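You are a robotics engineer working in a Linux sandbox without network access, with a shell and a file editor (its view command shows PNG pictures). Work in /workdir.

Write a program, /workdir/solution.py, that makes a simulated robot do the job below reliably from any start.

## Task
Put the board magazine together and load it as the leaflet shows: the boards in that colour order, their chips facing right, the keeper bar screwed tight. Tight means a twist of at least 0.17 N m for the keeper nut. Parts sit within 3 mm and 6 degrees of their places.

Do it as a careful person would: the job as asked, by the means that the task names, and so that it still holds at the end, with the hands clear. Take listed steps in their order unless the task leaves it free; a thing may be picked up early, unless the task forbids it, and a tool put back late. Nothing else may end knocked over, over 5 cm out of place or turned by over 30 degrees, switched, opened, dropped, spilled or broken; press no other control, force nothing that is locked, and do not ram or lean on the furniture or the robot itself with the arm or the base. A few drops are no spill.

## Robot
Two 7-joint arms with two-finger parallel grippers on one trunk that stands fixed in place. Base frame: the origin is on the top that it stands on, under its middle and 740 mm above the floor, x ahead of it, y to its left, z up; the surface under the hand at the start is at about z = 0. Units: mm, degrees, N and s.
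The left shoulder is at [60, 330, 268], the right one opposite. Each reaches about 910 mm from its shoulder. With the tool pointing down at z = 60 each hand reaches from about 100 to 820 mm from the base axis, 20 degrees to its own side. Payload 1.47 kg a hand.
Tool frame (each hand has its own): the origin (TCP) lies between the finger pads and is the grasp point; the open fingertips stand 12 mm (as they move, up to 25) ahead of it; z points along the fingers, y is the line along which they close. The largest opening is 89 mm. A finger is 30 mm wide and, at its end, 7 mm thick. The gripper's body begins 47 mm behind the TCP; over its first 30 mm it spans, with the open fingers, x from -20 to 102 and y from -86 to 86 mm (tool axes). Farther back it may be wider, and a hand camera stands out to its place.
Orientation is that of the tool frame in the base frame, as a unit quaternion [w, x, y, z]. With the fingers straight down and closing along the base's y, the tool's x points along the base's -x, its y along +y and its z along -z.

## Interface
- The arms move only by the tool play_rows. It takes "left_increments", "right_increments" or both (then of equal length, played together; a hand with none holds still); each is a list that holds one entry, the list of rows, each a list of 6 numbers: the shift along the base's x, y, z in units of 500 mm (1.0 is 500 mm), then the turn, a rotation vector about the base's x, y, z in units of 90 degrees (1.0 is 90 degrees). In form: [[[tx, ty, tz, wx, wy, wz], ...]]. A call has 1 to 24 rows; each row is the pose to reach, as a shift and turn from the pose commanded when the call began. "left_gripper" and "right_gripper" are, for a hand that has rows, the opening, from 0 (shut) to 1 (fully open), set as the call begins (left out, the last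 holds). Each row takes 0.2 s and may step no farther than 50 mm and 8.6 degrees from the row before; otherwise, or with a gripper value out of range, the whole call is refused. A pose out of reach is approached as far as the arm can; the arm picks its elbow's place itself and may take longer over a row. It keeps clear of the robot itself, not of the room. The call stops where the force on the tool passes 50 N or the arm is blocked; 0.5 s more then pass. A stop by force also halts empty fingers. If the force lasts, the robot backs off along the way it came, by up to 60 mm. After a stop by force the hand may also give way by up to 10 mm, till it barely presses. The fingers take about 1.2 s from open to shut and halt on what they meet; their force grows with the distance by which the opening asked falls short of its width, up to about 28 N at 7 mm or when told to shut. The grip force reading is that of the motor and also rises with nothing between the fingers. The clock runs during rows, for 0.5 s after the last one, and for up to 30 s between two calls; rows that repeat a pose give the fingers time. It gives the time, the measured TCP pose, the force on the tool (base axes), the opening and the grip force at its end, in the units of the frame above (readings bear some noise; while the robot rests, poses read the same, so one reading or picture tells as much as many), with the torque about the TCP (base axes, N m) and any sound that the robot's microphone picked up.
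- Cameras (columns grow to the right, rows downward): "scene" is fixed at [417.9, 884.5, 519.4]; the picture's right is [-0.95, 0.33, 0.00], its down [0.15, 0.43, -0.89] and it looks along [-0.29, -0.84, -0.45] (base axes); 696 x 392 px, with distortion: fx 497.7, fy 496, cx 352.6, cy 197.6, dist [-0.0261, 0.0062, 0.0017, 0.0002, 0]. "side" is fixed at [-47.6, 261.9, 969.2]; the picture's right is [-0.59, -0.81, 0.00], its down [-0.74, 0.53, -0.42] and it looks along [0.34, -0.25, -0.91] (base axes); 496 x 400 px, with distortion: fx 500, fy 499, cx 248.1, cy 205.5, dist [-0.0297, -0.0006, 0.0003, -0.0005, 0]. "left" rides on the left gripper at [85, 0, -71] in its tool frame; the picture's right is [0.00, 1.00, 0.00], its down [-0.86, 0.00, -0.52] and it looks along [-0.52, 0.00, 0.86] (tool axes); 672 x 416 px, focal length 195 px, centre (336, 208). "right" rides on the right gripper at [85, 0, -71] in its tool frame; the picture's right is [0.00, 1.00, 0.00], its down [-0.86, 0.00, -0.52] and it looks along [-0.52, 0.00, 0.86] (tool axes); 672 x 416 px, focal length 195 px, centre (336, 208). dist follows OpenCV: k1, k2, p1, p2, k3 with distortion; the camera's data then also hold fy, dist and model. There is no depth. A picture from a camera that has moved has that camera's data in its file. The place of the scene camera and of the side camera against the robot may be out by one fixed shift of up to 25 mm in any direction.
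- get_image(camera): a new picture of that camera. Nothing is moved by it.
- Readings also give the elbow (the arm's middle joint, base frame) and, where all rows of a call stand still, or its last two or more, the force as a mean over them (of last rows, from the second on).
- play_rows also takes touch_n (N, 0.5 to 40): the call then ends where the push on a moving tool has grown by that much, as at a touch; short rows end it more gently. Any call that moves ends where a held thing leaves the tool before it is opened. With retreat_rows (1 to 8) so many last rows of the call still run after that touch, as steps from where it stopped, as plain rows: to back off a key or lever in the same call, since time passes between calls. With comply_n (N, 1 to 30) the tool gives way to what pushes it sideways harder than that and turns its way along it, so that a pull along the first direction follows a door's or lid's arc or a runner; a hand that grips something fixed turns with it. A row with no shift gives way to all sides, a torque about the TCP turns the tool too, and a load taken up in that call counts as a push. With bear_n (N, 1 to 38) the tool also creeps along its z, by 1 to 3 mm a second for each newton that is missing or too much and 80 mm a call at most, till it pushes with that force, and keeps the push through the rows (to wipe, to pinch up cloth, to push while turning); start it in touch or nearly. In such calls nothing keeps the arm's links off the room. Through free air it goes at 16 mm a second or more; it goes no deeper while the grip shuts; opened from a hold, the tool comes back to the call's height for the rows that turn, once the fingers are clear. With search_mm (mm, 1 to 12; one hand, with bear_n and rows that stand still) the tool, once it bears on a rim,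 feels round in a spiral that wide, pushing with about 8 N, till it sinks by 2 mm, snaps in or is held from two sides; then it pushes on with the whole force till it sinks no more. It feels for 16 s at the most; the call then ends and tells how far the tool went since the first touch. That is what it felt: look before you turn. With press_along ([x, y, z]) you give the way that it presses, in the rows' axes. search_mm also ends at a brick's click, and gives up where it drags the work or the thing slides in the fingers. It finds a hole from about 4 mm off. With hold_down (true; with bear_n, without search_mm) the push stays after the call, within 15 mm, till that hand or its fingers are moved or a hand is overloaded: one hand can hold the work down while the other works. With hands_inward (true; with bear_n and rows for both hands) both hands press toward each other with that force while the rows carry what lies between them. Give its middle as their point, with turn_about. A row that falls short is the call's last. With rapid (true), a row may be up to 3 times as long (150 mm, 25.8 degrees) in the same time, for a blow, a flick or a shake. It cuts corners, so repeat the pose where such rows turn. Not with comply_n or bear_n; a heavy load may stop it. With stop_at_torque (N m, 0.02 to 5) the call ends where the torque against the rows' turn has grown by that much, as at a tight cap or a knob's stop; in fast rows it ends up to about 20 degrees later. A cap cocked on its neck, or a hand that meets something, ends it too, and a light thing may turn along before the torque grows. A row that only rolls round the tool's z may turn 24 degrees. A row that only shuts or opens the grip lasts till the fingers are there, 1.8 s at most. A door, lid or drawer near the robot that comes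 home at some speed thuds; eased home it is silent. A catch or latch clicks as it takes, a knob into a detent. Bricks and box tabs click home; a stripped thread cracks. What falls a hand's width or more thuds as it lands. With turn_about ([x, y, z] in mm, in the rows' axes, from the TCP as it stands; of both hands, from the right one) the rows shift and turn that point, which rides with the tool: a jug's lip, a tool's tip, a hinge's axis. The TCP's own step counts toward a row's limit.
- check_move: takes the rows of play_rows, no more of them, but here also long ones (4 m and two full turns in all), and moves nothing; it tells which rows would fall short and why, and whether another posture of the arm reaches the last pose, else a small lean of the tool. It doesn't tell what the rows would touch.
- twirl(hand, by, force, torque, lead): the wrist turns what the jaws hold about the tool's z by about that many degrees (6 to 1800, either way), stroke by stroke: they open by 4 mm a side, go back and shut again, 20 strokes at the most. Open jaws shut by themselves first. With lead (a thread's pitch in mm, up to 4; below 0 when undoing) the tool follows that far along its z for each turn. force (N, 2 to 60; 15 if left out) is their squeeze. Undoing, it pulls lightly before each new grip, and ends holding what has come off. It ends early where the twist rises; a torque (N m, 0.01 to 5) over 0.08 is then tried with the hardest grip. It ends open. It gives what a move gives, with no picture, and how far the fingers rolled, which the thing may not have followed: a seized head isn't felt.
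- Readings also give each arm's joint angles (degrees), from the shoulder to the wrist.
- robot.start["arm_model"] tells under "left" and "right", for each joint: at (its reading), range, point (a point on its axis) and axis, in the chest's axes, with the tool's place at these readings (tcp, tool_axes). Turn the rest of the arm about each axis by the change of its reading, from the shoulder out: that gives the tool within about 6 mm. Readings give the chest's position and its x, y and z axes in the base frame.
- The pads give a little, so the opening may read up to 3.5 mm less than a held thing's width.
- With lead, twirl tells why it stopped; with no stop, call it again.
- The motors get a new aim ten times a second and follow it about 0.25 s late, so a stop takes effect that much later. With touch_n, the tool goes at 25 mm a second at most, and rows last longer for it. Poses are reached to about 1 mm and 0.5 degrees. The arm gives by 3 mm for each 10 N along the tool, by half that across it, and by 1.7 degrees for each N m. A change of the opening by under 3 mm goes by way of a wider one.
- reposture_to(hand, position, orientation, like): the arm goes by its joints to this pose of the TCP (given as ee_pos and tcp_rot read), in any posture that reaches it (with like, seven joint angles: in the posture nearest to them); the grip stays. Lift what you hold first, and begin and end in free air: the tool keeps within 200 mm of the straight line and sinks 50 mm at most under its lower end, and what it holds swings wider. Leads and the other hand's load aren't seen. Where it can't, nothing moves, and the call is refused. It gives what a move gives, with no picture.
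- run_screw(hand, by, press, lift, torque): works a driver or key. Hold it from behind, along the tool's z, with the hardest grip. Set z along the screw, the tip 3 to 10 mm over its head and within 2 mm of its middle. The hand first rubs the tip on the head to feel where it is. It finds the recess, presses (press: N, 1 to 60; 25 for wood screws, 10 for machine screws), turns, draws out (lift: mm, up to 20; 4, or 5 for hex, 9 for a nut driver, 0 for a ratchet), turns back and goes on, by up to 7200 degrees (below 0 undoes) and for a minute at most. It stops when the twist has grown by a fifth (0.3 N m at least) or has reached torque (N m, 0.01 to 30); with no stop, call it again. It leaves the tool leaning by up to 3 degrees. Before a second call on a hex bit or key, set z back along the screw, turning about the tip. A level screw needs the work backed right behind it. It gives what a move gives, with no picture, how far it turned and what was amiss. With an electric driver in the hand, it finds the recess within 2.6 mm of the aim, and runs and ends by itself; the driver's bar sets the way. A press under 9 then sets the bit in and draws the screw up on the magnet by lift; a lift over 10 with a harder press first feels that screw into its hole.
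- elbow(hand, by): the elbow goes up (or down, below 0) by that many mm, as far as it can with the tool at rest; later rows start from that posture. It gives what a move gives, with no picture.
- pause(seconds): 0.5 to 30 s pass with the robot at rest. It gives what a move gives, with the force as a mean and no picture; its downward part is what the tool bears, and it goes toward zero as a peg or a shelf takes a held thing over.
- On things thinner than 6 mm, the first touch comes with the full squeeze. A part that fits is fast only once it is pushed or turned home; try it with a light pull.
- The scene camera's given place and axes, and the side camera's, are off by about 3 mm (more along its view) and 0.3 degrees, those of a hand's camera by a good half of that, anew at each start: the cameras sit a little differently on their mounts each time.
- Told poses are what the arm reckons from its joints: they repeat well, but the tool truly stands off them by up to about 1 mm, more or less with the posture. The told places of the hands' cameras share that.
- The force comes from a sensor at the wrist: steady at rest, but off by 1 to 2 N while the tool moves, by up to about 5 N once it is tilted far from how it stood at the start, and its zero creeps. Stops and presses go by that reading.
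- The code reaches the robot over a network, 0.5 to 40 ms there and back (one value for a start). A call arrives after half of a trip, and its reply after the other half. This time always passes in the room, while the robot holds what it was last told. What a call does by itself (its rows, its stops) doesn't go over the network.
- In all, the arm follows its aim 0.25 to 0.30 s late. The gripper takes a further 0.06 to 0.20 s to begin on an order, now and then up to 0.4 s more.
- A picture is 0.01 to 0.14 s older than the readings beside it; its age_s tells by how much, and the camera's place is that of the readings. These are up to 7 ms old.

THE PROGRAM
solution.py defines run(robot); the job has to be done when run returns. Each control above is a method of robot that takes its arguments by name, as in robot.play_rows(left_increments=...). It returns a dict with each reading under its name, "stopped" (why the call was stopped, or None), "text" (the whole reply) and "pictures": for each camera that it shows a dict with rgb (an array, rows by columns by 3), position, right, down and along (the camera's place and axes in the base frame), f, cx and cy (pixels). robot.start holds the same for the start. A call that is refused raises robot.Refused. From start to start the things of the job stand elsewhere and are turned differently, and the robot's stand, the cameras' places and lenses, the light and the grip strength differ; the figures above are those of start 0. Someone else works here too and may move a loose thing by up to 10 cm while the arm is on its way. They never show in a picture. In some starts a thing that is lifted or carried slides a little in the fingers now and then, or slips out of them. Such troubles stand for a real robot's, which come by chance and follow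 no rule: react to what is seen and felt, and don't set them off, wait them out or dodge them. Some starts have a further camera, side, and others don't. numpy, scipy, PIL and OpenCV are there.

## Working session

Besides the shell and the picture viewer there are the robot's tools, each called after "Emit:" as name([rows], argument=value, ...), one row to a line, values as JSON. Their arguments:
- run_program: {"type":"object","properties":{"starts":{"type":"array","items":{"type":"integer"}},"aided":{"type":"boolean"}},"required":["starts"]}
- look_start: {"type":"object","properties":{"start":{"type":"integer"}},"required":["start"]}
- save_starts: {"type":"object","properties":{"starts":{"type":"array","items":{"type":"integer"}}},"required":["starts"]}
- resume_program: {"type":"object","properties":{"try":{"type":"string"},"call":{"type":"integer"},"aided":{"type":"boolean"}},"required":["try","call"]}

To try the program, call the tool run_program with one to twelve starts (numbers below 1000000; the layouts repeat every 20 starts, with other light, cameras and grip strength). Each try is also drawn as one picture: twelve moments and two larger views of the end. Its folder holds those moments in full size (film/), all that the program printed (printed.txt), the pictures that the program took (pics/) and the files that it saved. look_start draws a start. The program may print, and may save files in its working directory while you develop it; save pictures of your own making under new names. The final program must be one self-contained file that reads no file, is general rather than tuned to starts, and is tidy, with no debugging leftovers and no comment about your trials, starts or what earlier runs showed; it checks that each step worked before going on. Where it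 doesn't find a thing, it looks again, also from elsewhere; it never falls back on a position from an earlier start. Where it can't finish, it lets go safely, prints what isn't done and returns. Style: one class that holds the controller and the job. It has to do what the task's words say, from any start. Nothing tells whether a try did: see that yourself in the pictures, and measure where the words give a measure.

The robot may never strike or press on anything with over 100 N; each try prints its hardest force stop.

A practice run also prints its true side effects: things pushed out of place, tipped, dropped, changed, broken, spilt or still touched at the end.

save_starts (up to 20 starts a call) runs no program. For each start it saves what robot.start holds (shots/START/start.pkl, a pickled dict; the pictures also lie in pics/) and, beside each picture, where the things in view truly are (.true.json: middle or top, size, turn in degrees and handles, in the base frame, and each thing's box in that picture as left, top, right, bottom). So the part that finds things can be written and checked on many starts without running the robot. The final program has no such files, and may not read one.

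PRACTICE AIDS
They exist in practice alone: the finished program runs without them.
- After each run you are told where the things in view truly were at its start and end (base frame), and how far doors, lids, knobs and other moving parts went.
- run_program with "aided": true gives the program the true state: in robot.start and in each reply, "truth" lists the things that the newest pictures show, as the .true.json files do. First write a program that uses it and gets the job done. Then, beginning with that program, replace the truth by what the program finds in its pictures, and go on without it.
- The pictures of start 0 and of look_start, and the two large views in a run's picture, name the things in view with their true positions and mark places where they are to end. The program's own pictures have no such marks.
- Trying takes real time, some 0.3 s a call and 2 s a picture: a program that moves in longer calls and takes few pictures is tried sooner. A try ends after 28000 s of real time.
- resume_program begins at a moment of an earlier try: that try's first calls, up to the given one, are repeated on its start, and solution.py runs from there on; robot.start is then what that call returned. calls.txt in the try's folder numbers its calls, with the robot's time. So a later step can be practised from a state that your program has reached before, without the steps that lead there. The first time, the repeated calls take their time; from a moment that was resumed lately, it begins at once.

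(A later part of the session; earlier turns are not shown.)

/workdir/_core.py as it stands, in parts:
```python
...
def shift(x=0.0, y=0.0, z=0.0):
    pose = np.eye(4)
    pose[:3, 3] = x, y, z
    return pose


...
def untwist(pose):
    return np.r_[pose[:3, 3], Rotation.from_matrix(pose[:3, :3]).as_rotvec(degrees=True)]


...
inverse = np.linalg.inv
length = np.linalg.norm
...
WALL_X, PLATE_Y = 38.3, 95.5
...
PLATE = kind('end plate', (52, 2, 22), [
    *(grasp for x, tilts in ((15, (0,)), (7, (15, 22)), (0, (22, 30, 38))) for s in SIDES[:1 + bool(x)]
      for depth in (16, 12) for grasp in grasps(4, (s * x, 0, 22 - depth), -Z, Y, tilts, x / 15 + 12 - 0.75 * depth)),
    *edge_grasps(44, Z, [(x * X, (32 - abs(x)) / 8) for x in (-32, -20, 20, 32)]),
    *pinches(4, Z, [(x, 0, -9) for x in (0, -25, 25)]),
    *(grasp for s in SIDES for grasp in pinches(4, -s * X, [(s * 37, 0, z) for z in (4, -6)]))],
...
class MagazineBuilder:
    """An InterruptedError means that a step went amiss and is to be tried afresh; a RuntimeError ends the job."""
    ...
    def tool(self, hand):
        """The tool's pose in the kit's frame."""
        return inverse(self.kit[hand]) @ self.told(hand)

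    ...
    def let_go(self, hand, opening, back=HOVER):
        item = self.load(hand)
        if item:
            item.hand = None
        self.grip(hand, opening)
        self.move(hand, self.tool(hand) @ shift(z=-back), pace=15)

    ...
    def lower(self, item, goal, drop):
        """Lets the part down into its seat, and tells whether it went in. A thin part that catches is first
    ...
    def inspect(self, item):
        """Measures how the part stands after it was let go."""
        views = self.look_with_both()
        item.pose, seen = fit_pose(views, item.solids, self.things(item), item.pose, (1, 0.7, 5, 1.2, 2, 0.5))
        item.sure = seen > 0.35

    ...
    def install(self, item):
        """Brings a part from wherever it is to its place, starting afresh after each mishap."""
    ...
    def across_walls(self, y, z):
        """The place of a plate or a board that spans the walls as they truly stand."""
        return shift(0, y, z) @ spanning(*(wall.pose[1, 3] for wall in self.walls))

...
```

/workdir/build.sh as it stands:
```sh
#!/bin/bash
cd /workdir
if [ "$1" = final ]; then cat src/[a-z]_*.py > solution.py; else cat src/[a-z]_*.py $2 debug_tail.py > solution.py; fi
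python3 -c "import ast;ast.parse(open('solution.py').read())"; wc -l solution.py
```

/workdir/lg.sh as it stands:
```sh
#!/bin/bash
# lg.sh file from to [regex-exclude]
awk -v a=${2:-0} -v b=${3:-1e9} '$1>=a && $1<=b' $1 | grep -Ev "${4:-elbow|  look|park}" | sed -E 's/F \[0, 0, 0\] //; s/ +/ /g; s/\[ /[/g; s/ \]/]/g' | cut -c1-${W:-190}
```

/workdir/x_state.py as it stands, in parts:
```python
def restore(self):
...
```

```bash
cd /workdir; W=150 ./lg.sh runs/028_start174/log.txt 0 2000 "elbow|park|noroute|repos|  look|genexpr|play_ \[|register|likeliest" | cut -c1-150; export OMP_NUM_THREADS=1 OPENBLAS_NUM_THREADS=1; python3 mkres.py 025_start165 386 0 1 2; cat > x_t.py <<'E'

def _job(self):
    restore(self); plate = self.plates[0]; plate.goal = self.across_walls(PLATE_Y, 64)
    plate.pose = shift(0, 95.75, 113.9); plate.hand = 'left'; plate.hold = inverse(self.tool('left')) @ plate.pose
    plate.grasp = min((g for g in PLATE.grasps if g.placing), key=lambda g: length(untwist(g.pose @ plate.hold)))
    print(self.lower(plate, plate.goal, 0)); self.let_go('left', 10); plate.pose = plate.goal; self.inspect(plate)
    self.install(plate)
MagazineBuilder.do_job=_job
E
cat x_state.py x_t.py > x_tt.py; ./build.sh dev x_tt.py
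```

```text
 819.6 1 INSTALL nut14 goal [0. 123.5 141. 0. 0. 0.]
 819.6 1 LOCATE nut14
 824.9 2 l play_ [103.6 163.2 118.1] F [0.4, 0.7, -0.6] op 88.9 [5, -6, 2, 142, 4, 69, 25] 
 826.6 2 l play_ [103.9 163.1 117.1] F [0.4, 0.8, -0.8] op 88.9 [6, -6, 1, 142, 4, 69, 6] 
 832.2 2 l play_ [102.8 162.9 116.9] F [0.3, 0.9, -1.0] op 88.9 [12, -6, -4, 142, 3, 69, -114] 
 833.1 2 l play_ [102.8 162.9 116.9] F [0.4, 0.9, -0.9] op 88.9 [12, -6, -4, 142, 3, 69, -114] 
 838.6 3 l play_ [103.4 163.4 116.8] F [0.4, 1.0, -0.9] op 88.9 [5, -6, 2, 142, 3, 69, 14] 
 843.6 3 l play_ [103. 162.7 117.3] F [0.4, 1.2, -0.9] op 88.9 [-2, -7, 9, 142, 4, 69, 154] 
 844.8 3 l play_ [103. 162.8 117.3] F [0.3, 0.9, -0.9] op 88.9 [-2, -7, 9, 142, 4, 69, 154] 
 844.8 8 locate gave None [56.4 163.2 16.9 -13.9 9.3 -32.3]
 844.8 9 take nut14 left cost 10.3 op 42 w 24 tip [3.9 -6.7 -3.6] z [-2. 0.8 -9.8] x [0.8 9.9 0.6]
 855.2 10 l play_ [72.9 148.3 98.1] F [0.4, 0.7, -0.8] op 41.7 [11, -20, 4, 159, 0, 54, 101] 
 857.7 10 l play_ [64.4 152.1 56.6] F [0.5, 1.1, -0.9] op 41.7 [10, -15, 5, 163, 0, 44, 101] 
 859.6 10 l play_ {'touch_n': 6} [61.5 153.4 38.9] F [0.3, 0.9, -0.9] op 41.7 [10, -12, 5, 164, -1, 40, 101] 
 861.0 10 l play_ [61.2 153.9 39.8] F [0.2, 0.9, -1.0] op 25.4 [10, -12, 5, 164, 0, 40, 101] 
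 871.4 11 r play_ [104.5 -9.3 481.7] F [-0.1, -0.4, -0.2] op 69.8 [39, -20, 7, 116, 50, 48, 44] 
 875.6 11 r play_ [23. -4.8 211.] F [-0.4, 0.6, -0.6] op 69.8 [43, -10, 16, 142, 78, 32, 76] 
 876.7 12 !! put_in the keeper nut has turned in the fingers
 885.6 12 r play_ [-22.3 -4.1 239.4] F [0.0, -0.3, -0.4] op 69.8 [52, -19, 20, 148, 37, 17, 141] 
 891.2 14 lower drop 0 hold change [0.8 -4. 2.3 32.3 17.6 0.1]
 893.2 14 l play_ {'touch_n': 5} [2.8 125.3 164.9] F [-0.5, 0.6, -0.2] op 25.4 [23, -53, -19, 168, 6, 71, 70] stopped in row 7 (left hand): the force 
 894.5 14 l play_ {'bear_n': 8} [2.7 125.5 158.9] F [-0.5, 1.7, -1.0] op 24.2 [23, -52, -20, 168, 6, 70, 70] 
 894.5 14 lowered True [0.1 0.5 -2.8 -0.2 -0.1 0.1]
 895.5 14 l play_ [2.2 125. 159.] F [0.1, 0.9, -0.8] op 30.0 [23, -52, -20, 168, 6, 70, 70] 
 897.0 15 fit inspect 2 0.97 moved [-0.6 0.3 -11.4 -0.2 0.1 -0.] at [-0. 124.2 129.6 -0.1 0.2 -60.]
 897.0 26 take nut14 left cost 3.8 op 42 w 24 tip [0. 0. -7.] z [-0. 2.6 -9.7] x [0. 9.7 2.6]
 923.1 26 l play_ [-0.2 102.1 204.4] F [-0.3, 0.9, -1.2] op 42.1 [-3, -61, 39, 157, 19, 83, 104] 
 927.3 27 l play_ [0.2 112.3 163.5] F [0.0, 0.9, -1.2] op 42.1 [40, -47, 2, 164, -11, 73, 135] 
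 929.2 27 l play_ {'touch_n': 6} [-0.1 117.2 146.5] F [-0.1, 0.7, -0.9] op 42.1 [39, -46, 1, 167, -11, 70, 135] 
 931.0 27 l play_ [0.6 116.6 146.9] F [2.4, -0.2, -1.1] op 24.2 [39, -46, 1, 167, -11, 69, 135] 
 939.4 27 r play_ [104.2 -9.7 482.2] F [0.1, 0.1, -0.6] op 69.8 [39, -20, 7, 116, 49, 48, 45] 
 943.5 27 r play_ [23.2 -4.6 210.7] F [-0.1, 0.2, -0.6] op 69.8 [43, -10, 16, 142, 77, 32, 76] 
 944.6 28 !! put_in the keeper nut has turned in the fingers
 944.6 28 LAY_DOWN nut14
 960.0 29 l play_ {'touch_n': 5} [60.3 470.1 26.4] F [-0.6, 0.9, -0.7] op 24.2 [40, -61, -94, 147, -76, 64, -87] stopped in row 13 (left hand): the fo
 961.7 29 l play_ [60.3 470.1 26.4] F [-0.1, 0.8, -1.1] op 53.8 [40, -61, -94, 147, -76, 64, -87] 
 963.5 29 lay_down gave None [61.5 467.8 7.2 -84.9 146.6 22.6]
 963.5 29 LOCATE nut14
 970.9 29 l play_ [86.7 468. 61.3] F [-0.2, 0.9, -1.3] op 88.9 [-37, 12, 0, 132, -18, 58, -25] 
 971.7 29 l play_ [86.7 468.1 61.2] F [-0.2, 1.0, -1.3] op 88.9 [-37, 12, 0, 132, -18, 58, -25] 
 976.9 29 l play_ [61.5 490.2 60.6] F [0.1, 0.7, -1.6] op 88.9 [-62, 13, 5, 130, 12, 59, -150] 
 978.2 29 l play_ [61.9 492.9 61.6] F [-0.3, 0.7, -1.7] op 88.9 [-63, 13, 5, 130, 14, 59, -157] 
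 983.4 29 l play_ [56.1 484.4 61.1] F [-0.1, 0.7, -1.6] op 88.9 [-49, 4, -4, 142, 7, 45, -27] 
 988.4 29 l play_ [61.1 467.8 66.3] F [-0.1, 0.7, -1.4] op 88.9 [-46, -5, -2, 154, 0, 31, 103] 
 989.1 29 l play_ [61.2 468. 67.5] F [-0.2, 0.6, -1.7] op 88.9 [-46, -5, -2, 154, 0, 32, 103] 
 989.1 33 locate gave None [58.1 470.5 4.5 -180. 1.5 -0.1]
 989.1 34 take nut14 left cost 88.1 op 30 w 12 tip [0. 0. -5.7] z [0. 0. -10.] x [-7. 7.2 -0.]
 996.6 35 l play_ [57.4 470.9 95.4] F [0.0, 0.7, -1.6] op 30.0 [-45, -10, -4, 152, -1, 38, 87] 
 999.0 35 l play_ [58.5 470.6 52.9] F [-0.1, 0.7, -1.3] op 30.0 [-44, -2, -4, 154, 0, 28, 86] 
 1001.0 35 l play_ {'touch_n': 6} [58.4 470.8 34.9] F [-0.2, 0.8, -1.3] op 30.0 [-44, 1, -4, 154, 0, 25, 86] 
 1002.1 35 l play_ [58.5 470.8 35.] F [-0.4, 0.8, -1.4] op 13.7 [-44, 1, -4, 154, 0, 25, 86] 
 1003.5 35 HAND_OVER nut14
 1044.2 52 r play_ [249.6 -183.1 472.9] F [-0.6, -0.4, -0.6] op 69.8 [23, 6, -2, 73, 22, 98, 41] 
 1047.0 52 r play_ [252. -173.7 353.1] F [-0.8, 1.5, -0.8] op 69.8 [20, 23, -3, 70, 31, 109, 57] 
 1047.0 53 edges 2 0 [98 66] [145.8 -98.3 260.4 13.8 118.7 -119.2] lean 90 0.72
 1047.0 70 take nut14 right cost 13.3 op 42 w 24 tip [0. 0. -1.5] z [-0.2 10. -0.1] x [-5.1 -0.2 -8.6]
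 1069.0 70 r play_ [147.3 -182.1 261.1] F [-0.3, 1.2, -0.1] op 42.1 [11, -6, -6, 151, 92, 87, 65] 
 1071.3 71 r play_ [148. -140. 259.8] F [-0.1, 0.9, -0.1] op 42.1 [15, -4, -2, 150, 100, 83, 64] 
 1073.2 71 r play_ {'touch_n': 6} [147.9 -122.8 260.6] F [-0.1, 1.2, 0.1] op 42.1 [16, -4, 0, 149, 103, 81, 64] 
 1074.6 71 r play_ [147.9 -122.8 260.2] F [0.9, 0.8, -0.1] op 24.6 [16, -4, 0, 149, 103, 81, 64] 
 1075.8 71 l play_ [145.7 -69. 260.1] F [0.1, 0.9, -1.6] op 29.6 [0, -6, 6, 152, 96, 87, -116] 
 1077.7 71 hand_over gave None [147.3 -99. 260.1 14.6 118.8 -119.5]
 1099.2 71 l play_ [147.5 189. 245.5] F [0.3, 0.9, -1.4] op 69.4 [11, -3, -18, 118, 14, 97, 18] 
 1100.8 71 l play_ [106.9 198.3 211.3] F [0.4, 0.9, -1.5] op 69.4 [8, 1, -21, 123, 16, 100, 19] 
 1106.3 74 lower drop 0 hold change [1.4 2.3 2.9 -1.6 1.8 0.]
 1108.5 74 r play_ {'touch_n': 5} [-2.2 125.7 161.9] F [0.1, -0.1, 0.2] op 24.2 [66, 30, 11, 88, -8, 64, 124] stopped in row 8 (right hand): the force
 1108.5 74 lowered True [0.6 0.3 0.6 0.3 -0.1 -0.]
 1109.4 74 r play_ [-2.3 125.8 161.8] F [0.1, 0.0, -0.4] op 30.0 [66, 30, 10, 87, -8, 65, 124] 
 1111.0 74 fit inspect 2 0.87 moved [-0.4 -0.3 -0.3 0.1 0.4 -0.] at [-0.3 123.9 140.7 0.4 0.3 -90.]
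 1111.0 74 HOME nut14 [0. 0. -0.3] 0.0
385.8 [(0, [-38.0, -0.0, 50.0, 0.0, 0.0, 90.0]), (1, [38.0, 1.0, 50.0, 0.0, 0.0, -90.0]), (2, [0.0, 96.0, 119.0, -0.0, 0.0, 1.0])]
2012 solution.py
```

Emit:
resume_program(try="025_start165", call=291)

```text
start 165: the program ran to its end; ended at 415 s after 11 calls; force stops 0; side effects: none; picture: runs/029_start165/film.png
truly, at the start (base frame, mm): grooved wall middle [444.0, 70.0, 44.0], turned -90.0 degrees; grooved wall middle [416.0, 70.0, 44.0], turned 90.0 degrees; green finished board middle [410.0, 346.0, 52.0], turned 0.0 degrees; green finished board middle [330.0, -134.0, 52.0], turned 0.0 degrees; blue finished board middle [410.0, -214.0, 52.0], turned 0.0 degrees; red finished board middle [330.0, 266.0, 52.0], turned 0.0 degrees; green finished board middle [330.0, -214.0, 52.0], turned 0.0 degrees; blue finished board middle [330.0, 346.0, 52.0], turned 0.0 degrees; blue finished board middle [410.0, 266.0, 52.0], turned 0.0 degrees; red finished board middle [410.0, -134.0, 52.0], turned 0.0 degrees; end plate middle [248.0, 295.0, 30.0], turned -90.0 degrees; end plate middle [248.0, -155.0, 30.0], turned -90.0 degrees; keeper bar middle [372.0, 70.0, 20.0], turned -90.0 degrees; keeper nut middle [135.0, 59.0, 7.0], turned -1.0 degrees; keeper nut middle [38.0, -127.0, 7.0], turned -157.0 degrees; board magazine leaflet middle [596.0, 99.0, 133.0], turned -87.0 degrees
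truly, at the end (base frame, mm): grooved wall middle [321.0, 70.0, 50.0], turned -90.0 degrees; grooved wall middle [247.0, 70.0, 50.0], turned 90.0 degrees; green finished board middle [410.0, 345.0, 52.0], turned 0.0 degrees; green finished board middle [330.0, -135.0, 52.0], turned 0.0 degrees; blue finished board middle [410.0, -215.0, 52.0], turned 0.0 degrees; red finished board middle [330.0, 265.0, 52.0], turned 0.0 degrees; green finished board middle [330.0, -215.0, 52.0], turned 0.0 degrees; blue finished board middle [330.0, 345.0, 52.0], turned 0.0 degrees; blue finished board middle [410.0, 265.0, 52.0], turned 0.0 degrees; red finished board middle [410.0, -135.0, 52.0], turned 0.0 degrees; end plate middle [284.0, 165.0, 64.0], turned 0.0 degrees; end plate middle [248.0, -155.0, 30.0], turned -90.0 degrees; keeper bar middle [372.0, 70.0, 20.0], turned -90.0 degrees; keeper nut middle [135.0, 59.0, 7.0], turned -1.0 degrees; keeper nut middle [38.0, -127.0, 7.0], turned -157.0 degrees; magazine base middle [284.0, 70.0, 72.0], turned -90.0 degrees
True
```

```bash
cd /workdir; awk 'length>120' src/*; wc -l src/*; cat build.sh; ls runs | tail -5
```

```text
   187 src/a_geom.py
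   362 src/b_model.py
   386 src/c_vision.py
   952 src/d_job.py
  1887 total
#!/bin/bash
cd /workdir
if [ "$1" = final ]; then cat src/[a-z]_*.py > solution.py; else cat src/[a-z]_*.py $2 debug_tail.py > solution.py; fi
python3 -c "import ast;ast.parse(open('solution.py').read())"; wc -l solution.py
025_start176
026_start165
027_start165
028_start174
029_start165
```

```bash
cd /workdir; cat src/d_job*
```

```text
# ---------------------------------------------------------------- the controller and the job

class MagazineBuilder:
    """An InterruptedError means that a step went amiss and is to be tried afresh; a RuntimeError ends the job."""

    def __init__(self, robot):
        self.robot, self.reading = robot, robot.start
        self.arms = {hand: arm_model(robot.start, hand) for hand in HANDS}
        self.aim = {hand: self.told(hand) for hand in HANDS}
        self.kit = {hand: np.eye(4) for hand in HANDS}
        self.sightings = {hand: [np.eye(4)] for hand in HANDS}
        self.mount = {hand: np.eye(4) for hand in HANDS}
        self.leaflet = joined()
        self.parts, self.order = [], []
        self.setbacks, self.knocks, self.caution, self.barred = 0, 0, 0.0, []
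        self.random = np.random.default_rng(0)

    # ------------------------------------------------------------ readings and plain moves

    def told(self, hand):
        """The tool's pose in the base frame."""
        w, x, y, z = self.reading[hand + '_tcp_rot']
        return frame(self.reading[hand + '_ee_pos'], *Rotation.from_quat([x, y, z, w]).as_matrix().T)

    def tool(self, hand):
        """The tool's pose in the kit's frame."""
        return inverse(self.kit[hand]) @ self.told(hand)

    def joints(self, hand):
        return np.array(self.reading[hand + '_joint angles'], float)

    def opening(self, hand):
        return min(max(self.reading[hand + '_opening'], 0), FULL_OPENING)

    def load(self, hand):
        """The part that the hand holds, or None."""
        return next((item for item in self.parts if item.hand == hand), None)

    def setback(self, what):
        """The error for a plan that did not work. After each one, plans are chosen with more variety."""
        self.setbacks += 1
        return InterruptedError(what)

    def variety(self):
        """A cost that is added by chance, so that a plan that failed is not simply repeated."""
        return self.random.uniform(0, 3 * min(self.setbacks, 5))

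    def persist(self, step, *arguments):
        """Runs a step, and up to twice more if it goes amiss."""
        for last in (False, False, True):
            try:
                return step(*arguments)
            except InterruptedError as mishap:
                if last:
                    raise RuntimeError(mishap) from mishap
                print(f'{mishap}; trying again')

    def call(self, control, **arguments):
        """Runs a control and takes in its readings. Gives why it stopped, if it did."""
        try:
            self.reading = getattr(self.robot, control)(**arguments)
        except self.robot.Refused as refusal:
            self.aim = {hand: self.told(hand) for hand in HANDS}
            raise self.setback(f'a move was refused: {refusal}') from refusal
        stop = self.reading['stopped'] or ''
        for hand in HANDS:
            lag = step_between(self.aim[hand], self.told(hand))
            self.aim[hand] = stepped(self.aim[hand], lag * (1 if stop or length(lag) > 1.5 else 0.3))
        for item in filter(None, map(self.load, HANDS)):
            item.pose = self.tool(item.hand) @ item.hold
            if self.opening(item.hand) < 0.4 * item.grasp.width:
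                hand, item.hand, item.sure = item.hand, None, False
                self.grip(hand, 12)
                raise InterruptedError(f'the {item.kind.name} slipped out')
        return stop

    def path(self, hand, poses, pace):
        """The straight way through the poses in the base frame, in steps of at most pace mm."""
        return path_through([self.aim[hand], *(self.kit[hand] @ pose for pose in poses)], pace)[1:]

    def rows(self, hand, path):
        rows = [(step_between(self.aim[hand], pose) / (500, 500, 500, 90, 90, 90)).tolist() for pose in path]
        return {hand + '_increments': [rows]}

    def allows(self, hand, *poses):
        """Whether the robot, which keeps clear of itself, finds that the tool can go through the poses.
        The rows of one call cannot pass a half turn, so what lies beyond that is not checked."""
        path = list(takewhile(lambda pose: length(step_between(self.aim[hand], pose)[3:]) < 165,
                              self.path(hand, poses, 45)))
        stride = len(path) // 24 + 1
        try:
            reply = self.robot.check_move(**self.rows(hand, path[(len(path) - 1) % stride::stride]))
        except self.robot.Refused:
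            return False
        return 'fall short' not in reply['text']

    def move(self, hand, *poses, opening=None, pace=45.0, **options):
        """Leads the tool straight through the poses, at most pace mm a row. Gives why it stopped, if it did."""
        path = self.path(hand, poses, pace)
        path += path[-1:]
        if opening is not None:
            options[hand + '_gripper'] = min(opening / FULL_OPENING, 1.0)
        for first in range(0, len(path), 22):
            some = path[first:first + 22]
            rows, self.aim[hand] = self.rows(hand, some), some[-1]
            stop = self.call('play_rows', **rows, **options)
            if stop and 'touch_n' in options:
                return stop
            if length(step_between(some[-1], self.told(hand))) > 5:
                self.caution = min(self.caution + 4, 8)
                self.knocks += 'force' in stop
                raise self.setback(f'the {hand} arm did not get there: {stop or "it fell short"}')
        return ''

    def grip(self, hand, opening):
        self.call('play_rows', **{hand + '_increments': [[[0.0] * 6]],
                                  hand + '_gripper': min(opening / FULL_OPENING, 1.0)})

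    def bear(self, hand, force, rows, way=np.zeros(3), **options):
        """Presses straight down with a steady force for some rows, after going the given way in long ones."""
        count = int(length(way) / 42) + 1
        whole = np.r_[self.kit[hand][:3, :3] @ way / 500, 0, 0, 0]
        options[hand + '_increments'] = [[(whole * min(k / count, 1)).tolist() for k in range(1, count + rows)]]
        self.call('play_rows', bear_n=force, press_along=[0, 0, -1], **options)
        self.aim[hand] = shift(z=-0.3 * max(self.reading[hand + '_contact_force'][2], 0)) @ self.told(hand)

    # ------------------------------------------------------------ what is in the way

    def things(self, *without):
        """All that is known to stand on the table."""
        items = [item for item in self.parts if item.pose is not None and not any(item is other for other in without)]
        return joined(KIT, KIT_FITTINGS, self.leaflet, *(placed(item.pose, item.solids) for item in items))

    def body(self, hand, joints=None):
        """One arm from its foot to the fingers, as it stands now or at some joint angles."""
        arm = self.arms[hand]
        tool = self.told(hand) if joints is None else forward(arm, joints)[0]
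        links = arm_solids(arm, self.joints(hand) if joints is None else joints)
        return placed(inverse(self.kit[hand]), joined(links, placed(tool, hand_solids(self.opening(hand)))))

    def surroundings(self, hand, *without, other=None):
        """What a hand has to keep off: the things, and the rest of the robot, with the other arm as it stands now
        or at some joint angles."""
        return SimpleNamespace(things=self.things(self.load(hand), *without),
                               robot=joined(placed(inverse(self.kit[hand]), STAND), self.body(OTHER[hand], other)))

    def room(self, hand, joints, around, most, opening=None):
        """The gap that the arm keeps at some joint angles, up to the most that matters. The gap of what it carries
        counts by half; that to the robot threefold, as the robot keeps clear of itself anyway."""
        arm, item, kit = self.arms[hand], self.load(hand), inverse(self.kit[hand])
        links, tool = placed(kit, arm_solids(arm, joints)), kit @ forward(arm, joints)[0]
        gripper = placed(tool, hand_solids(opening or self.opening(hand)))
        moving, far = joined(links[2:], gripper), most / 3 + self.caution
        own = min(clearance(moving, around.robot, far), clearance(gripper, links[:3], far))
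        gap = min(clearance(moving, around.things, most), 3 * (own - self.caution))
        if item:
            others = joined(around.things, around.robot, links[:3])
            gap = min(gap, clearance(placed(tool @ item.hold, item.solids), others, 2 * most) / 2)
        return gap

    def reach(self, hand, *poses):
        """The joint angles at the last of the poses, if the arm can go through them with its elbow up.
        A pose to which no way was found counts as out of reach."""
        if any(whose == hand and length(step_between(pose, poses[0])) < 30 for whose, pose in self.barred):
            return None
        arm = self.arms[hand]
        joints = posture(arm, self.kit[hand] @ poses[0])
        if joints is None or abs(joints[6]) > 163:
            return None
        for pose in poses[1:]:
            joints = None if joints is None else follow(arm, self.kit[hand] @ pose, joints, 12)
        return joints

    def free_at(self, hand, pose, around, margin):
        joints = self.reach(hand, pose)
        return joints is not None and self.room(hand, joints, around, margin + 1) >= margin

    # ------------------------------------------------------------ longer ways

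    def route(self, hand, goal, opening):
        """The poses of a way to the goal: up, across with evenly turning joints, and down, as low as can be. Where
        no height will do, ways that first back off or bend are tried, ever more boldly. None if there is no way."""
        arm, kit, start, around = self.arms[hand], self.kit[hand], self.tool(hand), self.surroundings(hand)
        now, final, random = follow(arm, kit @ start, self.joints(hand), limit=0), posture(arm, kit @ goal), self.random
        if now is None or final is None:
            return None
        leaving = min(1, self.room(hand, now, around, 4, opening) - 3)

        def passes(poses, joints, margin):
            """The joint angles at the end of the poses, if the arm keeps the margin all along."""
            for pose in poses if joints is not None else ():
                joints = follow(arm, kit @ pose, joints, 12)
                if joints is None or self.room(hand, joints, around, 13, opening) < margin:
                    return None
            return joints

        def leg(pose, height, boldness):
            back = random.choice((0, 60, 130)) if boldness else 0
            corner = shift(*random.normal(size=2) * 5 * boldness) @ pose @ shift(z=-back)
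            return [pose, corner, shift(z=max(height - corner[2, 3], 0)) @ corner]

        def way_over(height, boldness):
            up, down, bow = leg(start, height, boldness), leg(goal, height, boldness), random.normal(size=7) * 2.5
            end = passes(down[-1:], final, 12)
            begin = None if end is None else passes(path_through(up, 20), now, leaving)
            if begin is None:
                return None
            turning, distance = np.abs(end - begin) + 3 * boldness * np.abs(bow), length((up[-1] - down[-1])[:3, 3])
            postures = [begin + share * (end - begin) + np.sin(np.pi * share) * boldness * bow
                        for share in np.linspace(0, 1, 2 * int(max(turning.max() / 6.5, distance / 36)) + 3)]
            across = [inverse(kit) @ forward(arm, joints)[0] for joints in postures]
            free = passes(path_through(down[::-1], 20), passes(across, begin, 12), 0) is not None
            return [up[1], *across[::2], down[1], goal] if free else None

        for boldness in range(12):
            heights = min(start[2, 3], goal[2, 3]) + np.arange(25 * random.integers(boldness + 1), 400, 25)
            way = next(filter(None, (way_over(height, boldness) for height in heights)), None)
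            if way and self.allows(hand, *way):
                return way
        return None

    def raise_elbow(self, hand, least=18):
        """Undoes the sideways drift that long ways give the elbow, if it is that large and there is room."""
        now, best = self.joints(hand), posture(self.arms[hand], self.told(hand))
        if best is None or not least < np.abs(best - now).max() < 120:
            return
        around = self.surroundings(hand)
        if all(self.room(hand, joints, around, 21) > 20 for joints in np.linspace(now, best, 7)):
            self.call('reposture_to', hand=hand, position=list(self.reading[hand + '_ee_pos']),
                      orientation=list(self.reading[hand + '_tcp_rot']), like=best.tolist())

    def travel(self, hand, goal, opening=None, make_room=True):
        """Goes to a pose round all that is in the way. The other hand makes room if it is idle and stands in
        the way there or a little lower. Where there is no way, that hand is parked, and then this one too."""
        other, joints = OTHER[hand], self.reach(hand, goal)
        make_room = make_room and not self.load(other)
        if make_room and joints is not None and (
                self.caution or clearance(swept(self.body(hand, joints)[3:]), self.body(other), 15) < 15):
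            self.park(other)
        for parked in (None, other, hand) if make_room else (None,):
            if parked:
                self.park(parked)
            self.raise_elbow(hand)
            way = self.route(hand, goal, max(opening or 0, self.opening(hand)))
            if way:
                self.move(hand, *way, opening=opening)
                return self.raise_elbow(hand)
        self.barred.append((hand, goal))
        raise self.setback(f'the {hand} hand has no free way')

    def park(self, hand):
        """High up, where the other arm can pass below, and with the shoulder turned out of its way."""
        pose = inverse(self.kit[hand]) @ forward(self.arms[hand], PARKED)[0]
        if length(step_between(self.tool(hand), pose)) > 10:
            self.travel(hand, pose, make_room=False)
        self.raise_elbow(hand, 3)

    # ------------------------------------------------------------ looking

    def usual_kit(self, hand):
        """Where the kit stands for that arm, by all its pictures so far."""
        x, y, yaw = np.median([(*kit[:2, 3], heading(kit)) for kit in self.sightings[hand]], 0)
        return shift(x, y) @ turn(z=yaw)

    def register(self, hand, view, kit, spread, least=0.55):
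        """Matches a picture to the kit, starting from a guess at the kit's place. Tells whether that worked."""
        def assume(pose):
            self.kit[hand], view.pose = pose, inverse(pose) @ view.told @ self.mount[hand]
            view.robot = joined(placed(inverse(pose), STAND), *map(self.body, HANDS))

        assume(kit)
        correction, seen = fit_pose([view], KIT, self.things()[len(KIT):], np.eye(4), spread, spacing=4.0)
        assume(kit @ correction if seen > least else self.usual_kit(hand))
        return seen > least

    def look(self, hand):
        """A picture from the hand's camera. It also tells that arm, as it now stands, just where the kit is."""
< truncated lines 280-671 >
... moved, if these have slid along their slots by much."""
        fits = [(fit_pose(views, wall.solids, self.things(wall), wall.pose, (2, 0.3, 0.3, 0.3, 0.1, 0.1)), wall.pose)
                for wall in self.walls]
        slid = [(pose - before)[1, 3] for (pose, seen), before in fits if seen > 0.5] or [0]
        return spanning(slid[0], slid[-1]) if np.abs(slid).max() > 1.8 else shift()

    def line_up(self, item, goal):
        """Brings the held part just above its seat, by what the cameras show. Gives how the seat has drifted."""
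        drift = shift()
        for gap in (10, 6, 6):
            views = self.check_hold(item)
            if gap == 10 and item.kind in (PLATE, BOARD):
                drift = shift(*goal[:3, 3]) @ self.drift_of_walls(views) @ shift(*-goal[:3, 3])
            error = step_between(drift @ goal, item.pose)
            self.move(item.hand, shift(z=item.kind.stroke + gap) @ drift @ goal @ inverse(item.hold), pace=12)
            if gap < 10 and length(error[:2]) < 1.2 and length(error[3:]) < (4 if item.kind is NUT else 1):
                break
        return drift

    def lower(self, item, goal, drop):
        """Lets the part down into its seat, and tells whether it went in. A thin part that catches is first
        shifted the way the rim pushes it; after that the hand feels for the seat in a spiral."""
        hand, kind, over = item.hand, item.kind, goal @ inverse(item.hold)
        remedies = ['shift'] * 2 * kind.thin + ['feel'] * 2 * kind.search

        def height():
            return item.pose[2, 3] - goal[2, 3]

        for _ in range(8):
            if length((over @ item.hold - goal)[:2, 3]) > 4.5:
                return kind.thin and height() < drop + 1.5
            if not self.move(hand, shift(z=drop or -3) @ over, pace=2, touch_n=5):
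                return True
            caught = height()
            if caught > drop + 1.5:
                self.bear(hand, 8, 4)
            if height() < drop + 1.5:
                return True
            if caught - height() > kind.give:
                continue
            if height() < kind.stroke - kind.needed or not remedies:
                break
            push = (self.kit[hand] @ goal)[:3, 1] @ self.reading[hand + '_contact_force']
            if remedies.pop(0) == 'shift' and (abs(push) > 0.8 or not kind.search):
                over = shift(*np.sign(push) * 0.8 * goal[:3, 1]) @ over
            else:
                self.bear(hand, 10, 2, search_mm=3)
                if caught - height() > kind.give + 0.5:
                    over = shift(z=-height()) @ self.tool(hand)
                    continue
            self.move(hand, shift(z=2.5 + kind.give) @ self.tool(hand), shift(z=height() + 2.5 + kind.give) @ over)
        return height() < kind.stroke - kind.needed

    def put_in(self, item):
        """Carries the held part to its seat, lowers it, draws drifted walls back with it and lets go.
        If it is held badly, gets a new hold."""
        hand, kind = item.hand, item.kind
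        if not item.grasp.placing:
            return self.hand_over(item)
        if kind is BAR:
            item.solids = bar_solids()
        seat = self.choose_seat(item, hand, item.grasp, item.hold, self.joints(hand)[6])
        if seat:
            self.travel(hand, shift(z=kind.stroke + 25) @ seat.goal @ inverse(item.hold))
            face = heading(self.tool(hand)) + 90 * (kind is NUT)
            self.station(OTHER[hand], shift(*seat.goal[:3, 3] + kind.stroke * Z) @ turn(z=face))
            drift = self.line_up(item, seat.goal)
            seat = self.choose_seat(item, hand, item.grasp, item.hold, 0, [seat.goal])
        if seat is None:
            return self.lay_down(item)
        if not self.lower(item, drift @ seat.goal, seat.drop):
            self.move(hand, shift(z=kind.stroke + 15) @ self.tool(hand), pace=10)
            raise self.setback(f'the {kind.name} did not go in')
        if length(untwist(drift)) > 0.1:
            self.move(hand, inverse(drift) @ self.tool(hand), pace=1, touch_n=8)
        self.let_go(hand, item.grasp.width + 6)
        item.pose = seat.goal
        self.inspect(item)

    def inspect(self, item):
        """Measures how the part stands after it was let go."""
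        views = self.look_with_both()
        item.pose, seen = fit_pose(views, item.solids, self.things(item), item.pose, (1, 0.7, 5, 1.2, 2, 0.5))
        item.sure = seen > 0.35

    def press_home(self, item):
        """Presses the part down with shut fingers, and so feels whether it is all the way in."""
        top, shut = item.goal @ shift(z=item.kind.half[2] + fingertip(0)), hand_solids(0)
        ways = [(hand, top @ turn(z=yaw) @ DOWN) for hand in HANDS for yaw in (0, 90, 180, 270)]
        ways = [(hand, tool) for hand, tool in ways if clearance(placed(tool, shut), self.things(item), 2) > 1
                and self.tightness(hand, self.reach(hand, tool), self.surroundings(hand, other=PARKED), 1) < np.inf]
        if ways:
            hand, tool = min(ways, key=lambda way: length(step_between(self.tool(way[0]), way[1])))
            self.travel(hand, shift(z=error_of(item)[0][2] + 25) @ tool, 0)
            self.bear(hand, 10, 24)
            item.sure = abs((self.tool(hand) - tool)[2, 3]) < 3.5
            item.pose = item.goal if item.sure else item.pose
            self.move(hand, tool @ shift(z=-HOVER), pace=15)

    def lay_down(self, item):
        """Lowers the held part onto a free spot of the table beside the kit, and lets it go."""
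        hand, side = item.hand, SIDE[item.hand]
        around, self.setbacks = self.surroundings(hand, other=PARKED), self.setbacks + 1
        for y, x, yaw in product((470, 520, 420), (60, 160, -20), (90, 0, 180, 270)):
            lean = 35 * (item.kind.thin and abs(item.hold[1, 1]) > 0.7)
            tool = shift(x, side * y, 400) @ turn(z=yaw) @ turn(x=lean) @ DOWN
            load = joined(placed(tool @ item.hold, item.solids), placed(tool, hand_solids(self.opening(hand))))
            rest = shift(z=-clearance(load, GROUND[:1], 500))
            if clearance(placed(rest, load), around.things[around.things['paint'] != 'table']) > 30 and all(
                    self.free_at(hand, shift(z=z) @ rest @ tool, around, 12) for z in (30, 90)):
                self.travel(hand, shift(z=30) @ rest @ tool)
                self.move(hand, shift(z=-4) @ rest @ tool, pace=3, touch_n=5)
                item.sure = False
                return self.let_go(hand, min(self.opening(hand) + 30, FULL_OPENING))
        raise RuntimeError(f'there is no room to lay the {item.kind.name} down')

    def install(self, item):
        """Brings a part from wherever it is to its place, starting afresh after each mishap."""
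        self.setbacks, self.knocks, self.caution, self.barred = 0, 0, 0.0, []
        pressed, misses = False, 0
        for _ in range(32):
            if self.knocks > 2:
                raise RuntimeError(f'something unseen is in the way of the {item.kind.name}')
            try:
                if item.hand:
                    pressed, misses = False, 0
                    self.put_in(item)
                elif not item.sure:
                    self.locate(item)
                elif is_home(item):
                    item.pose = shift(*error_of(item)[0] * item.kind.play) @ item.goal
                    return
                elif stands_high(item) and not pressed:
                    pressed = True
                    self.press_home(item)
                else:
                    misses += 1
                    self.pick_up(item, misses - 1)
            except InterruptedError as mishap:
                print(f'{mishap}; trying again')
        raise RuntimeError(f'the {item.kind.name} could not be put in')

    def tighten(self, nut):
        """Sets a nut on its stud, runs it down to the bar and twists it tight."""
        self.install(nut)
        on_stud = shift(*nut.goal[:2, 3], nut.pose[2, 3]) @ turn(z=180) @ DOWN @ shift(z=4.5 - fingertip(24))
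        options = [(strain(joints), hand) for hand in HANDS
                   for joints in [self.reach(hand, on_stud @ shift(z=-HOVER), on_stud)] if joints is not None]
        if not options:
            raise RuntimeError('a stud is out of reach')
        hand = min(options)[1]
        self.park(OTHER[hand])
        self.travel(hand, on_stud @ shift(z=-HOVER), 38)
        self.look(hand)
        self.move(hand, on_stud @ shift(z=-18))
        self.move(hand, on_stud, pace=4, touch_n=6)
        tight = any('rose to the torque' in self.call('twirl', hand=hand, by=1800, force=15, torque=NUT_TWIST, lead=1)
                    for _ in range(5))
        self.let_go(hand, 38)
        nut.pose = shift(*nut.goal[:2, 3], NUT_HOME)
        self.station(OTHER[hand], nut.pose)
        self.inspect(nut)
        if not (tight and nut.sure and nut.pose[2, 3] < NUT_HOME + 2):
            raise InterruptedError('a keeper nut is not tight on the bar')

    # ------------------------------------------------------------ the job

    def take_stock(self):
        """Finds the kit, the leaflet and the parts, and learns how the cameras sit on the hands."""
        self.walls = [part(WALL, wall_solids(), shift(146 + 17.4 * s, 0, 8) @ turn(z=-90 * s) @ turn(x=3) @ shift(z=36),
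                           shift(WALL_X * s, 0, 50) @ turn(z=-90 * s)) for s in (-1, 1)]
        self.plates = [part(PLATE, plate_solids(), shift(-36, 225 * s, 30) @ turn(z=90)) for s in SIDES]
        self.boards = [part(BOARD, board_solids(), shift(x, y * s, 8) @ turn(x=4) @ shift(z=44))
                       for s in SIDES for y in (200, 280) for x in (46, 126)]
        self.bar = part(BAR, bar_solids(), shift(88, 0, 20) @ turn(z=90), shift(z=121) @ turn(z=90))
        self.nuts = [part(NUT, nut_solids(), None) for _ in SIDES]
        self.parts = [*self.walls, *self.plates, *self.boards, self.bar, *self.nuts]
        views = []
        for hand in HANDS:
            own = self.overview(hand)
            if len(own) < 2:
                own += self.overview(hand)
            if len(own) < 2:
                raise RuntimeError('the kit is nowhere to be seen')
            self.mount[hand] = calibrate(own)
            self.sightings[hand] = [view.told @ self.mount[hand] @ inverse(view.pose) for view in own]
            self.kit[hand] = self.usual_kit(hand)
            views += own
        self.read_order(views)
        self.read_racks(views)
        for nut in self.nuts:
            self.identify(nut, views)

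    def read_order(self, views):
        """Reads the leaflet in all pictures, and from closer by till two readings agree."""
        readings = list(filter(None, map(read_leaflet, views)))
        for x, y in ((100, -100), (130, -30), (130, -170), (70, 40), (130, 110), (70, -240)):
            hand = 'right' if moved(self.kit['right'], (x, y, 0))[1] < 60 else 'left'
            pose = shift(x, y, 300) @ turn(y=-12) @ DOWN
            if self.reach(hand, pose) is None:
                continue
            self.travel(hand, pose, FULL_OPENING)
            reading = read_leaflet(self.look(hand))
            if reading:
                self.leaflet = placed(reading[0], LEAFLET)
                if any(reading[1] == other[1] for other in readings):
                    self.order = reading[1]
                    return print('the leaflet shows', ', '.join(self.order))
                readings.append(reading)
        raise RuntimeError('the leaflet could not be read')

    def read_racks(self, views):
        """The colour of each board, by the vote of the pictures in which nothing hides it."""
        for board in self.boards:
            points = moved(board.pose, [(x, 0, z) for x in (-14, -7, 0, 7, 14) for z in (20, 27, 34, 40)])
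            known = self.things(board)
            votes = [colour_at(view, points) for view in views if
                     (cast(view.pose[:3, 3], points - view.pose[:3, 3], joined(known, view.robot))[0] > 1).all()]
            if not set(votes) & set(COLOURS):
                votes = [colour_at(view, points) for view in self.look_around(board.pose[:3, 3], 130)]
            board.colour = max(COLOURS, key=votes.count)
            board.solids = board_solids(board.colour)
        if sorted(board.colour for board in self.boards) != sorted(self.order):
            raise RuntimeError('the boards in the racks do not match the leaflet')

    def across_walls(self, y, z):
        """The place of a plate or a board that spans the walls as they truly stand."""
        return shift(0, y, z) @ spanning(*(wall.pose[1, 3] for wall in self.walls))

    def build_walls(self):
        for wall in self.walls:
            self.install(wall)

    def fit_plates(self):
        for plate, side in zip(self.plates, SIDES):
            plate.goal = self.across_walls(side * PLATE_Y, 64)
            self.install(plate)

    def load_boards(self):
        """The left four and then the right four, each from the middle outward. A board comes from the far
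        rack if it can, which leaves the near hand free to watch it."""
        for groove in (3, 2, 1, 0, 4, 5, 6, 7):
            board = min((board for board in self.boards if board.goal is None and board.colour == self.order[groove]),
                        key=lambda board: (board.pose[1, 3] * GROOVES[groove] > 0, -abs(board.pose[1, 3])))
            board.goal = self.across_walls(GROOVES[groove], 72)
            self.install(board)

    def lay_bar(self):
        self.install(self.bar)

    def screw_nuts(self):
        self.nuts.sort(key=lambda nut: np.inf if nut.pose is None else -nut.pose[1, 3])
        for nut, side in zip(self.nuts, SIDES):
            nut.goal = shift(0, side * STUD_Y, NUT_STARTED)
            self.persist(self.tighten, nut)

    def withdraw(self, hand):
        """Lays down what the hand still holds, and parks it."""
        if self.load(hand):
            self.lay_down(self.load(hand))
        self.park(hand)

    def do_job(self):
        steps = [('taking stock', self.take_stock), ('the walls', self.build_walls),
                 ('the end plates', self.fit_plates), ('the boards', self.load_boards),
                 ('the keeper bar', self.lay_bar), ('the keeper nuts', self.screw_nuts)]
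        try:
            while steps:
                self.persist(steps[0][1])
                steps.pop(0)
            print('the magazine is built, loaded and screwed tight')
        except RuntimeError as trouble:
            print(f'stopped, as {trouble}. Not done:', ', '.join(name for name, _ in steps))
        for hand in sorted(HANDS, key=lambda hand: self.load(hand) is None):
            try:
                self.persist(self.withdraw, hand)
            except RuntimeError as trouble:
                print(f'the {hand} hand is not parked, as {trouble}')


def run(robot):
    MagazineBuilder(robot).do_job()
```

```bash
cd /workdir; ./build.sh dev; cp -r src src_030; tail -60 debug_tail.py
```

```text
1991 solution.py
_lk = ranked_fits
def ranked_fits(views, solids, known, guesses, spread, pivot=None):
    R = _lk(views, solids, known, guesses, spread, pivot)
    for r in R[:1 + (len(R) > 2)]: _log('  likeliest', len(views), len(guesses), _p(r[0]), 'lean', round(lean_of(r[0])), round(r[1], 2), round(r[2]))
    return R
_cal = calibrate
def calibrate(views):
    m = _cal(views); _log('mount', np.array2string(_p(m), precision=2), [np.array2string(_p(v.told @ m @ inverse(v.pose)), precision=2) for v in views]); return m
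_wrap('install', before=lambda s, it: _log('INSTALL', _name(it), getattr(it, 'colour', ''), 'goal', _p(it.goal)), after=lambda s, r, it: it.pose is None or _log('HOME', _name(it), error_of(it)[0], round(error_of(it)[1], 1)))
_wrap('take', before=lambda s, it, p: _log('take', _name(it), p.hand, 'cost', round(p.cost, 1), 'op', p.opening, 'w', p.grasp.width, 'tip', moved(p.grasp.pose, (0, 0, fingertip(p.grasp.width))), 'z', (it.pose @ p.grasp.pose)[:3, 2] * 10, 'x', (it.pose @ p.grasp.pose)[:3, 0] * 10))
_wrap('lower', before=lambda s, it, goal, drop: _log('lower drop', drop, 'hold change', _p(it.grasp.pose @ it.hold)), after=lambda s, r, it, goal, drop: _log('lowered', r, step_between(goal, it.pose)))
_wrap('drag', before=lambda s, it, p: _log('DRAG', _name(it), p.hand, round(p.cost, 1), 'way', p.way, 'tool', p.tool[:3, 3], p.tool[:3, 2] * 10, p.tool[:3, 0] * 10))
_wrap('drift_of_walls', after=lambda s, r, v: _log('!! drift', _p(r)) if length(untwist(r)) > .1 else 0)
for _n in ('locate', 'hand_over', 'tighten', 'lay_down', 'press_home'): _wrap(_n, before=lambda s, it, n=_n: _log(n.upper(), _name(it)), after=lambda s, r, it, n=_n: _log(n, 'gave', r, _p(it.pose)))
_wrap('park', before=lambda s, h: _log('park', h))
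_wrap('read_racks', after=lambda s, r, v: _log('racks', [b.colour for b in s.boards], s.order))
def run(robot):
    b = _B[0] = MagazineBuilder(robot)
    try: b.do_job()
    finally:
        for v in _VIEWS: v['rgb'] = cv2.imencode('.jpg', v['rgb'], [cv2.IMWRITE_JPEG_QUALITY, 97, cv2.IMWRITE_JPEG_SAMPLING_FACTOR, 0x111111])[1]
        pickle.dump(_VIEWS, open(globals().get('VIEWNAME', 'views.pkl'), 'wb'))
def _why(self, r, hand, goal, opening):
    if r is not None: return
    final = self.reach(hand, goal)
    if final is None: return _log('  noroute: goal out of reach', hand, _p(goal))
    A = self.surroundings(hand); O = joined(A.things, A.robot); out = []
    for J in (self.joints(hand), final):
        B = self.body(hand, J)[2:]; gaps = np.array([[clearance(B[i:i+1], O[j:j+1], 20) for j in range(len(O))] for i in range(len(B))])
        i, j = np.unravel_index(gaps.argmin(), gaps.shape)
        out += [J.round(), 'room', round(self.room(hand, J, A, 30, opening), 1), 'piece', i, 'vs', O['paint'][j], O['box'][j, :3, 3], gaps.min().round(1), '|']
    _log('  noroute', hand, 'from', self.tool(hand)[:3, 3], 'to', goal[:3, 3], *out)
_wrap('route', after=_why)
_be = best_by_edges
def best_by_edges(views, solids, known, guesses, spread, pivot):
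    F = [fit_pose(views, solids, known, g, spread, pivot) for g in guesses]; S = [edge_score(views, placed(f[0], solids), known) for f in F]
    k = int(np.argmax(S)); _log('  edges', len(views), k, np.round(S).astype(int), _p(F[k][0]), 'lean', round(lean_of(F[k][0])), round(F[k][1], 2)); return F[k]
_mvi = MagazineBuilder.move
def _move(self, hand, *poses, **k):
    try: return _mvi(self, hand, *poses, **k)
    except InterruptedError as e:
        if 'did not get' in str(e): _log('!! move', e, 'goal', _p(poses[-1]), 'at', _p(self.tool(hand)), self.joints(hand).round(), self.joints(OTHER[hand]).round(), self.reading['text'][:200].replace('\n', ' ')); e.logged = 1
        raise
MagazineBuilder.move = _move
for _n in ('put_in', 'travel'): _wrap(_n)
_ALLOWS = MagazineBuilder.allows
def _allows(self, hand, *poses):
    robot, said = self.robot, []
    class Spy:
        Refused = robot.Refused
        def check_move(_, **k):
            try: r = robot.check_move(**k)
            except robot.Refused as e: said.append('REFUSED ' + str(e)); raise
            said.append(r['text']); return r
    self.robot = Spy()
    try: ok = _ALLOWS(self, hand, *poses)
    finally: self.robot = robot
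    if not ok or 'every row is in reach' not in said[0]: _log('  veto' if not ok else '  oddcheck', hand, self.tool(hand)[:3, 3], '->', poses[-1][:3, 3], len(self.path(hand, poses, 45)), said[0][:330].replace('\n', ' '))
    return ok
MagazineBuilder.allows = _allows
```

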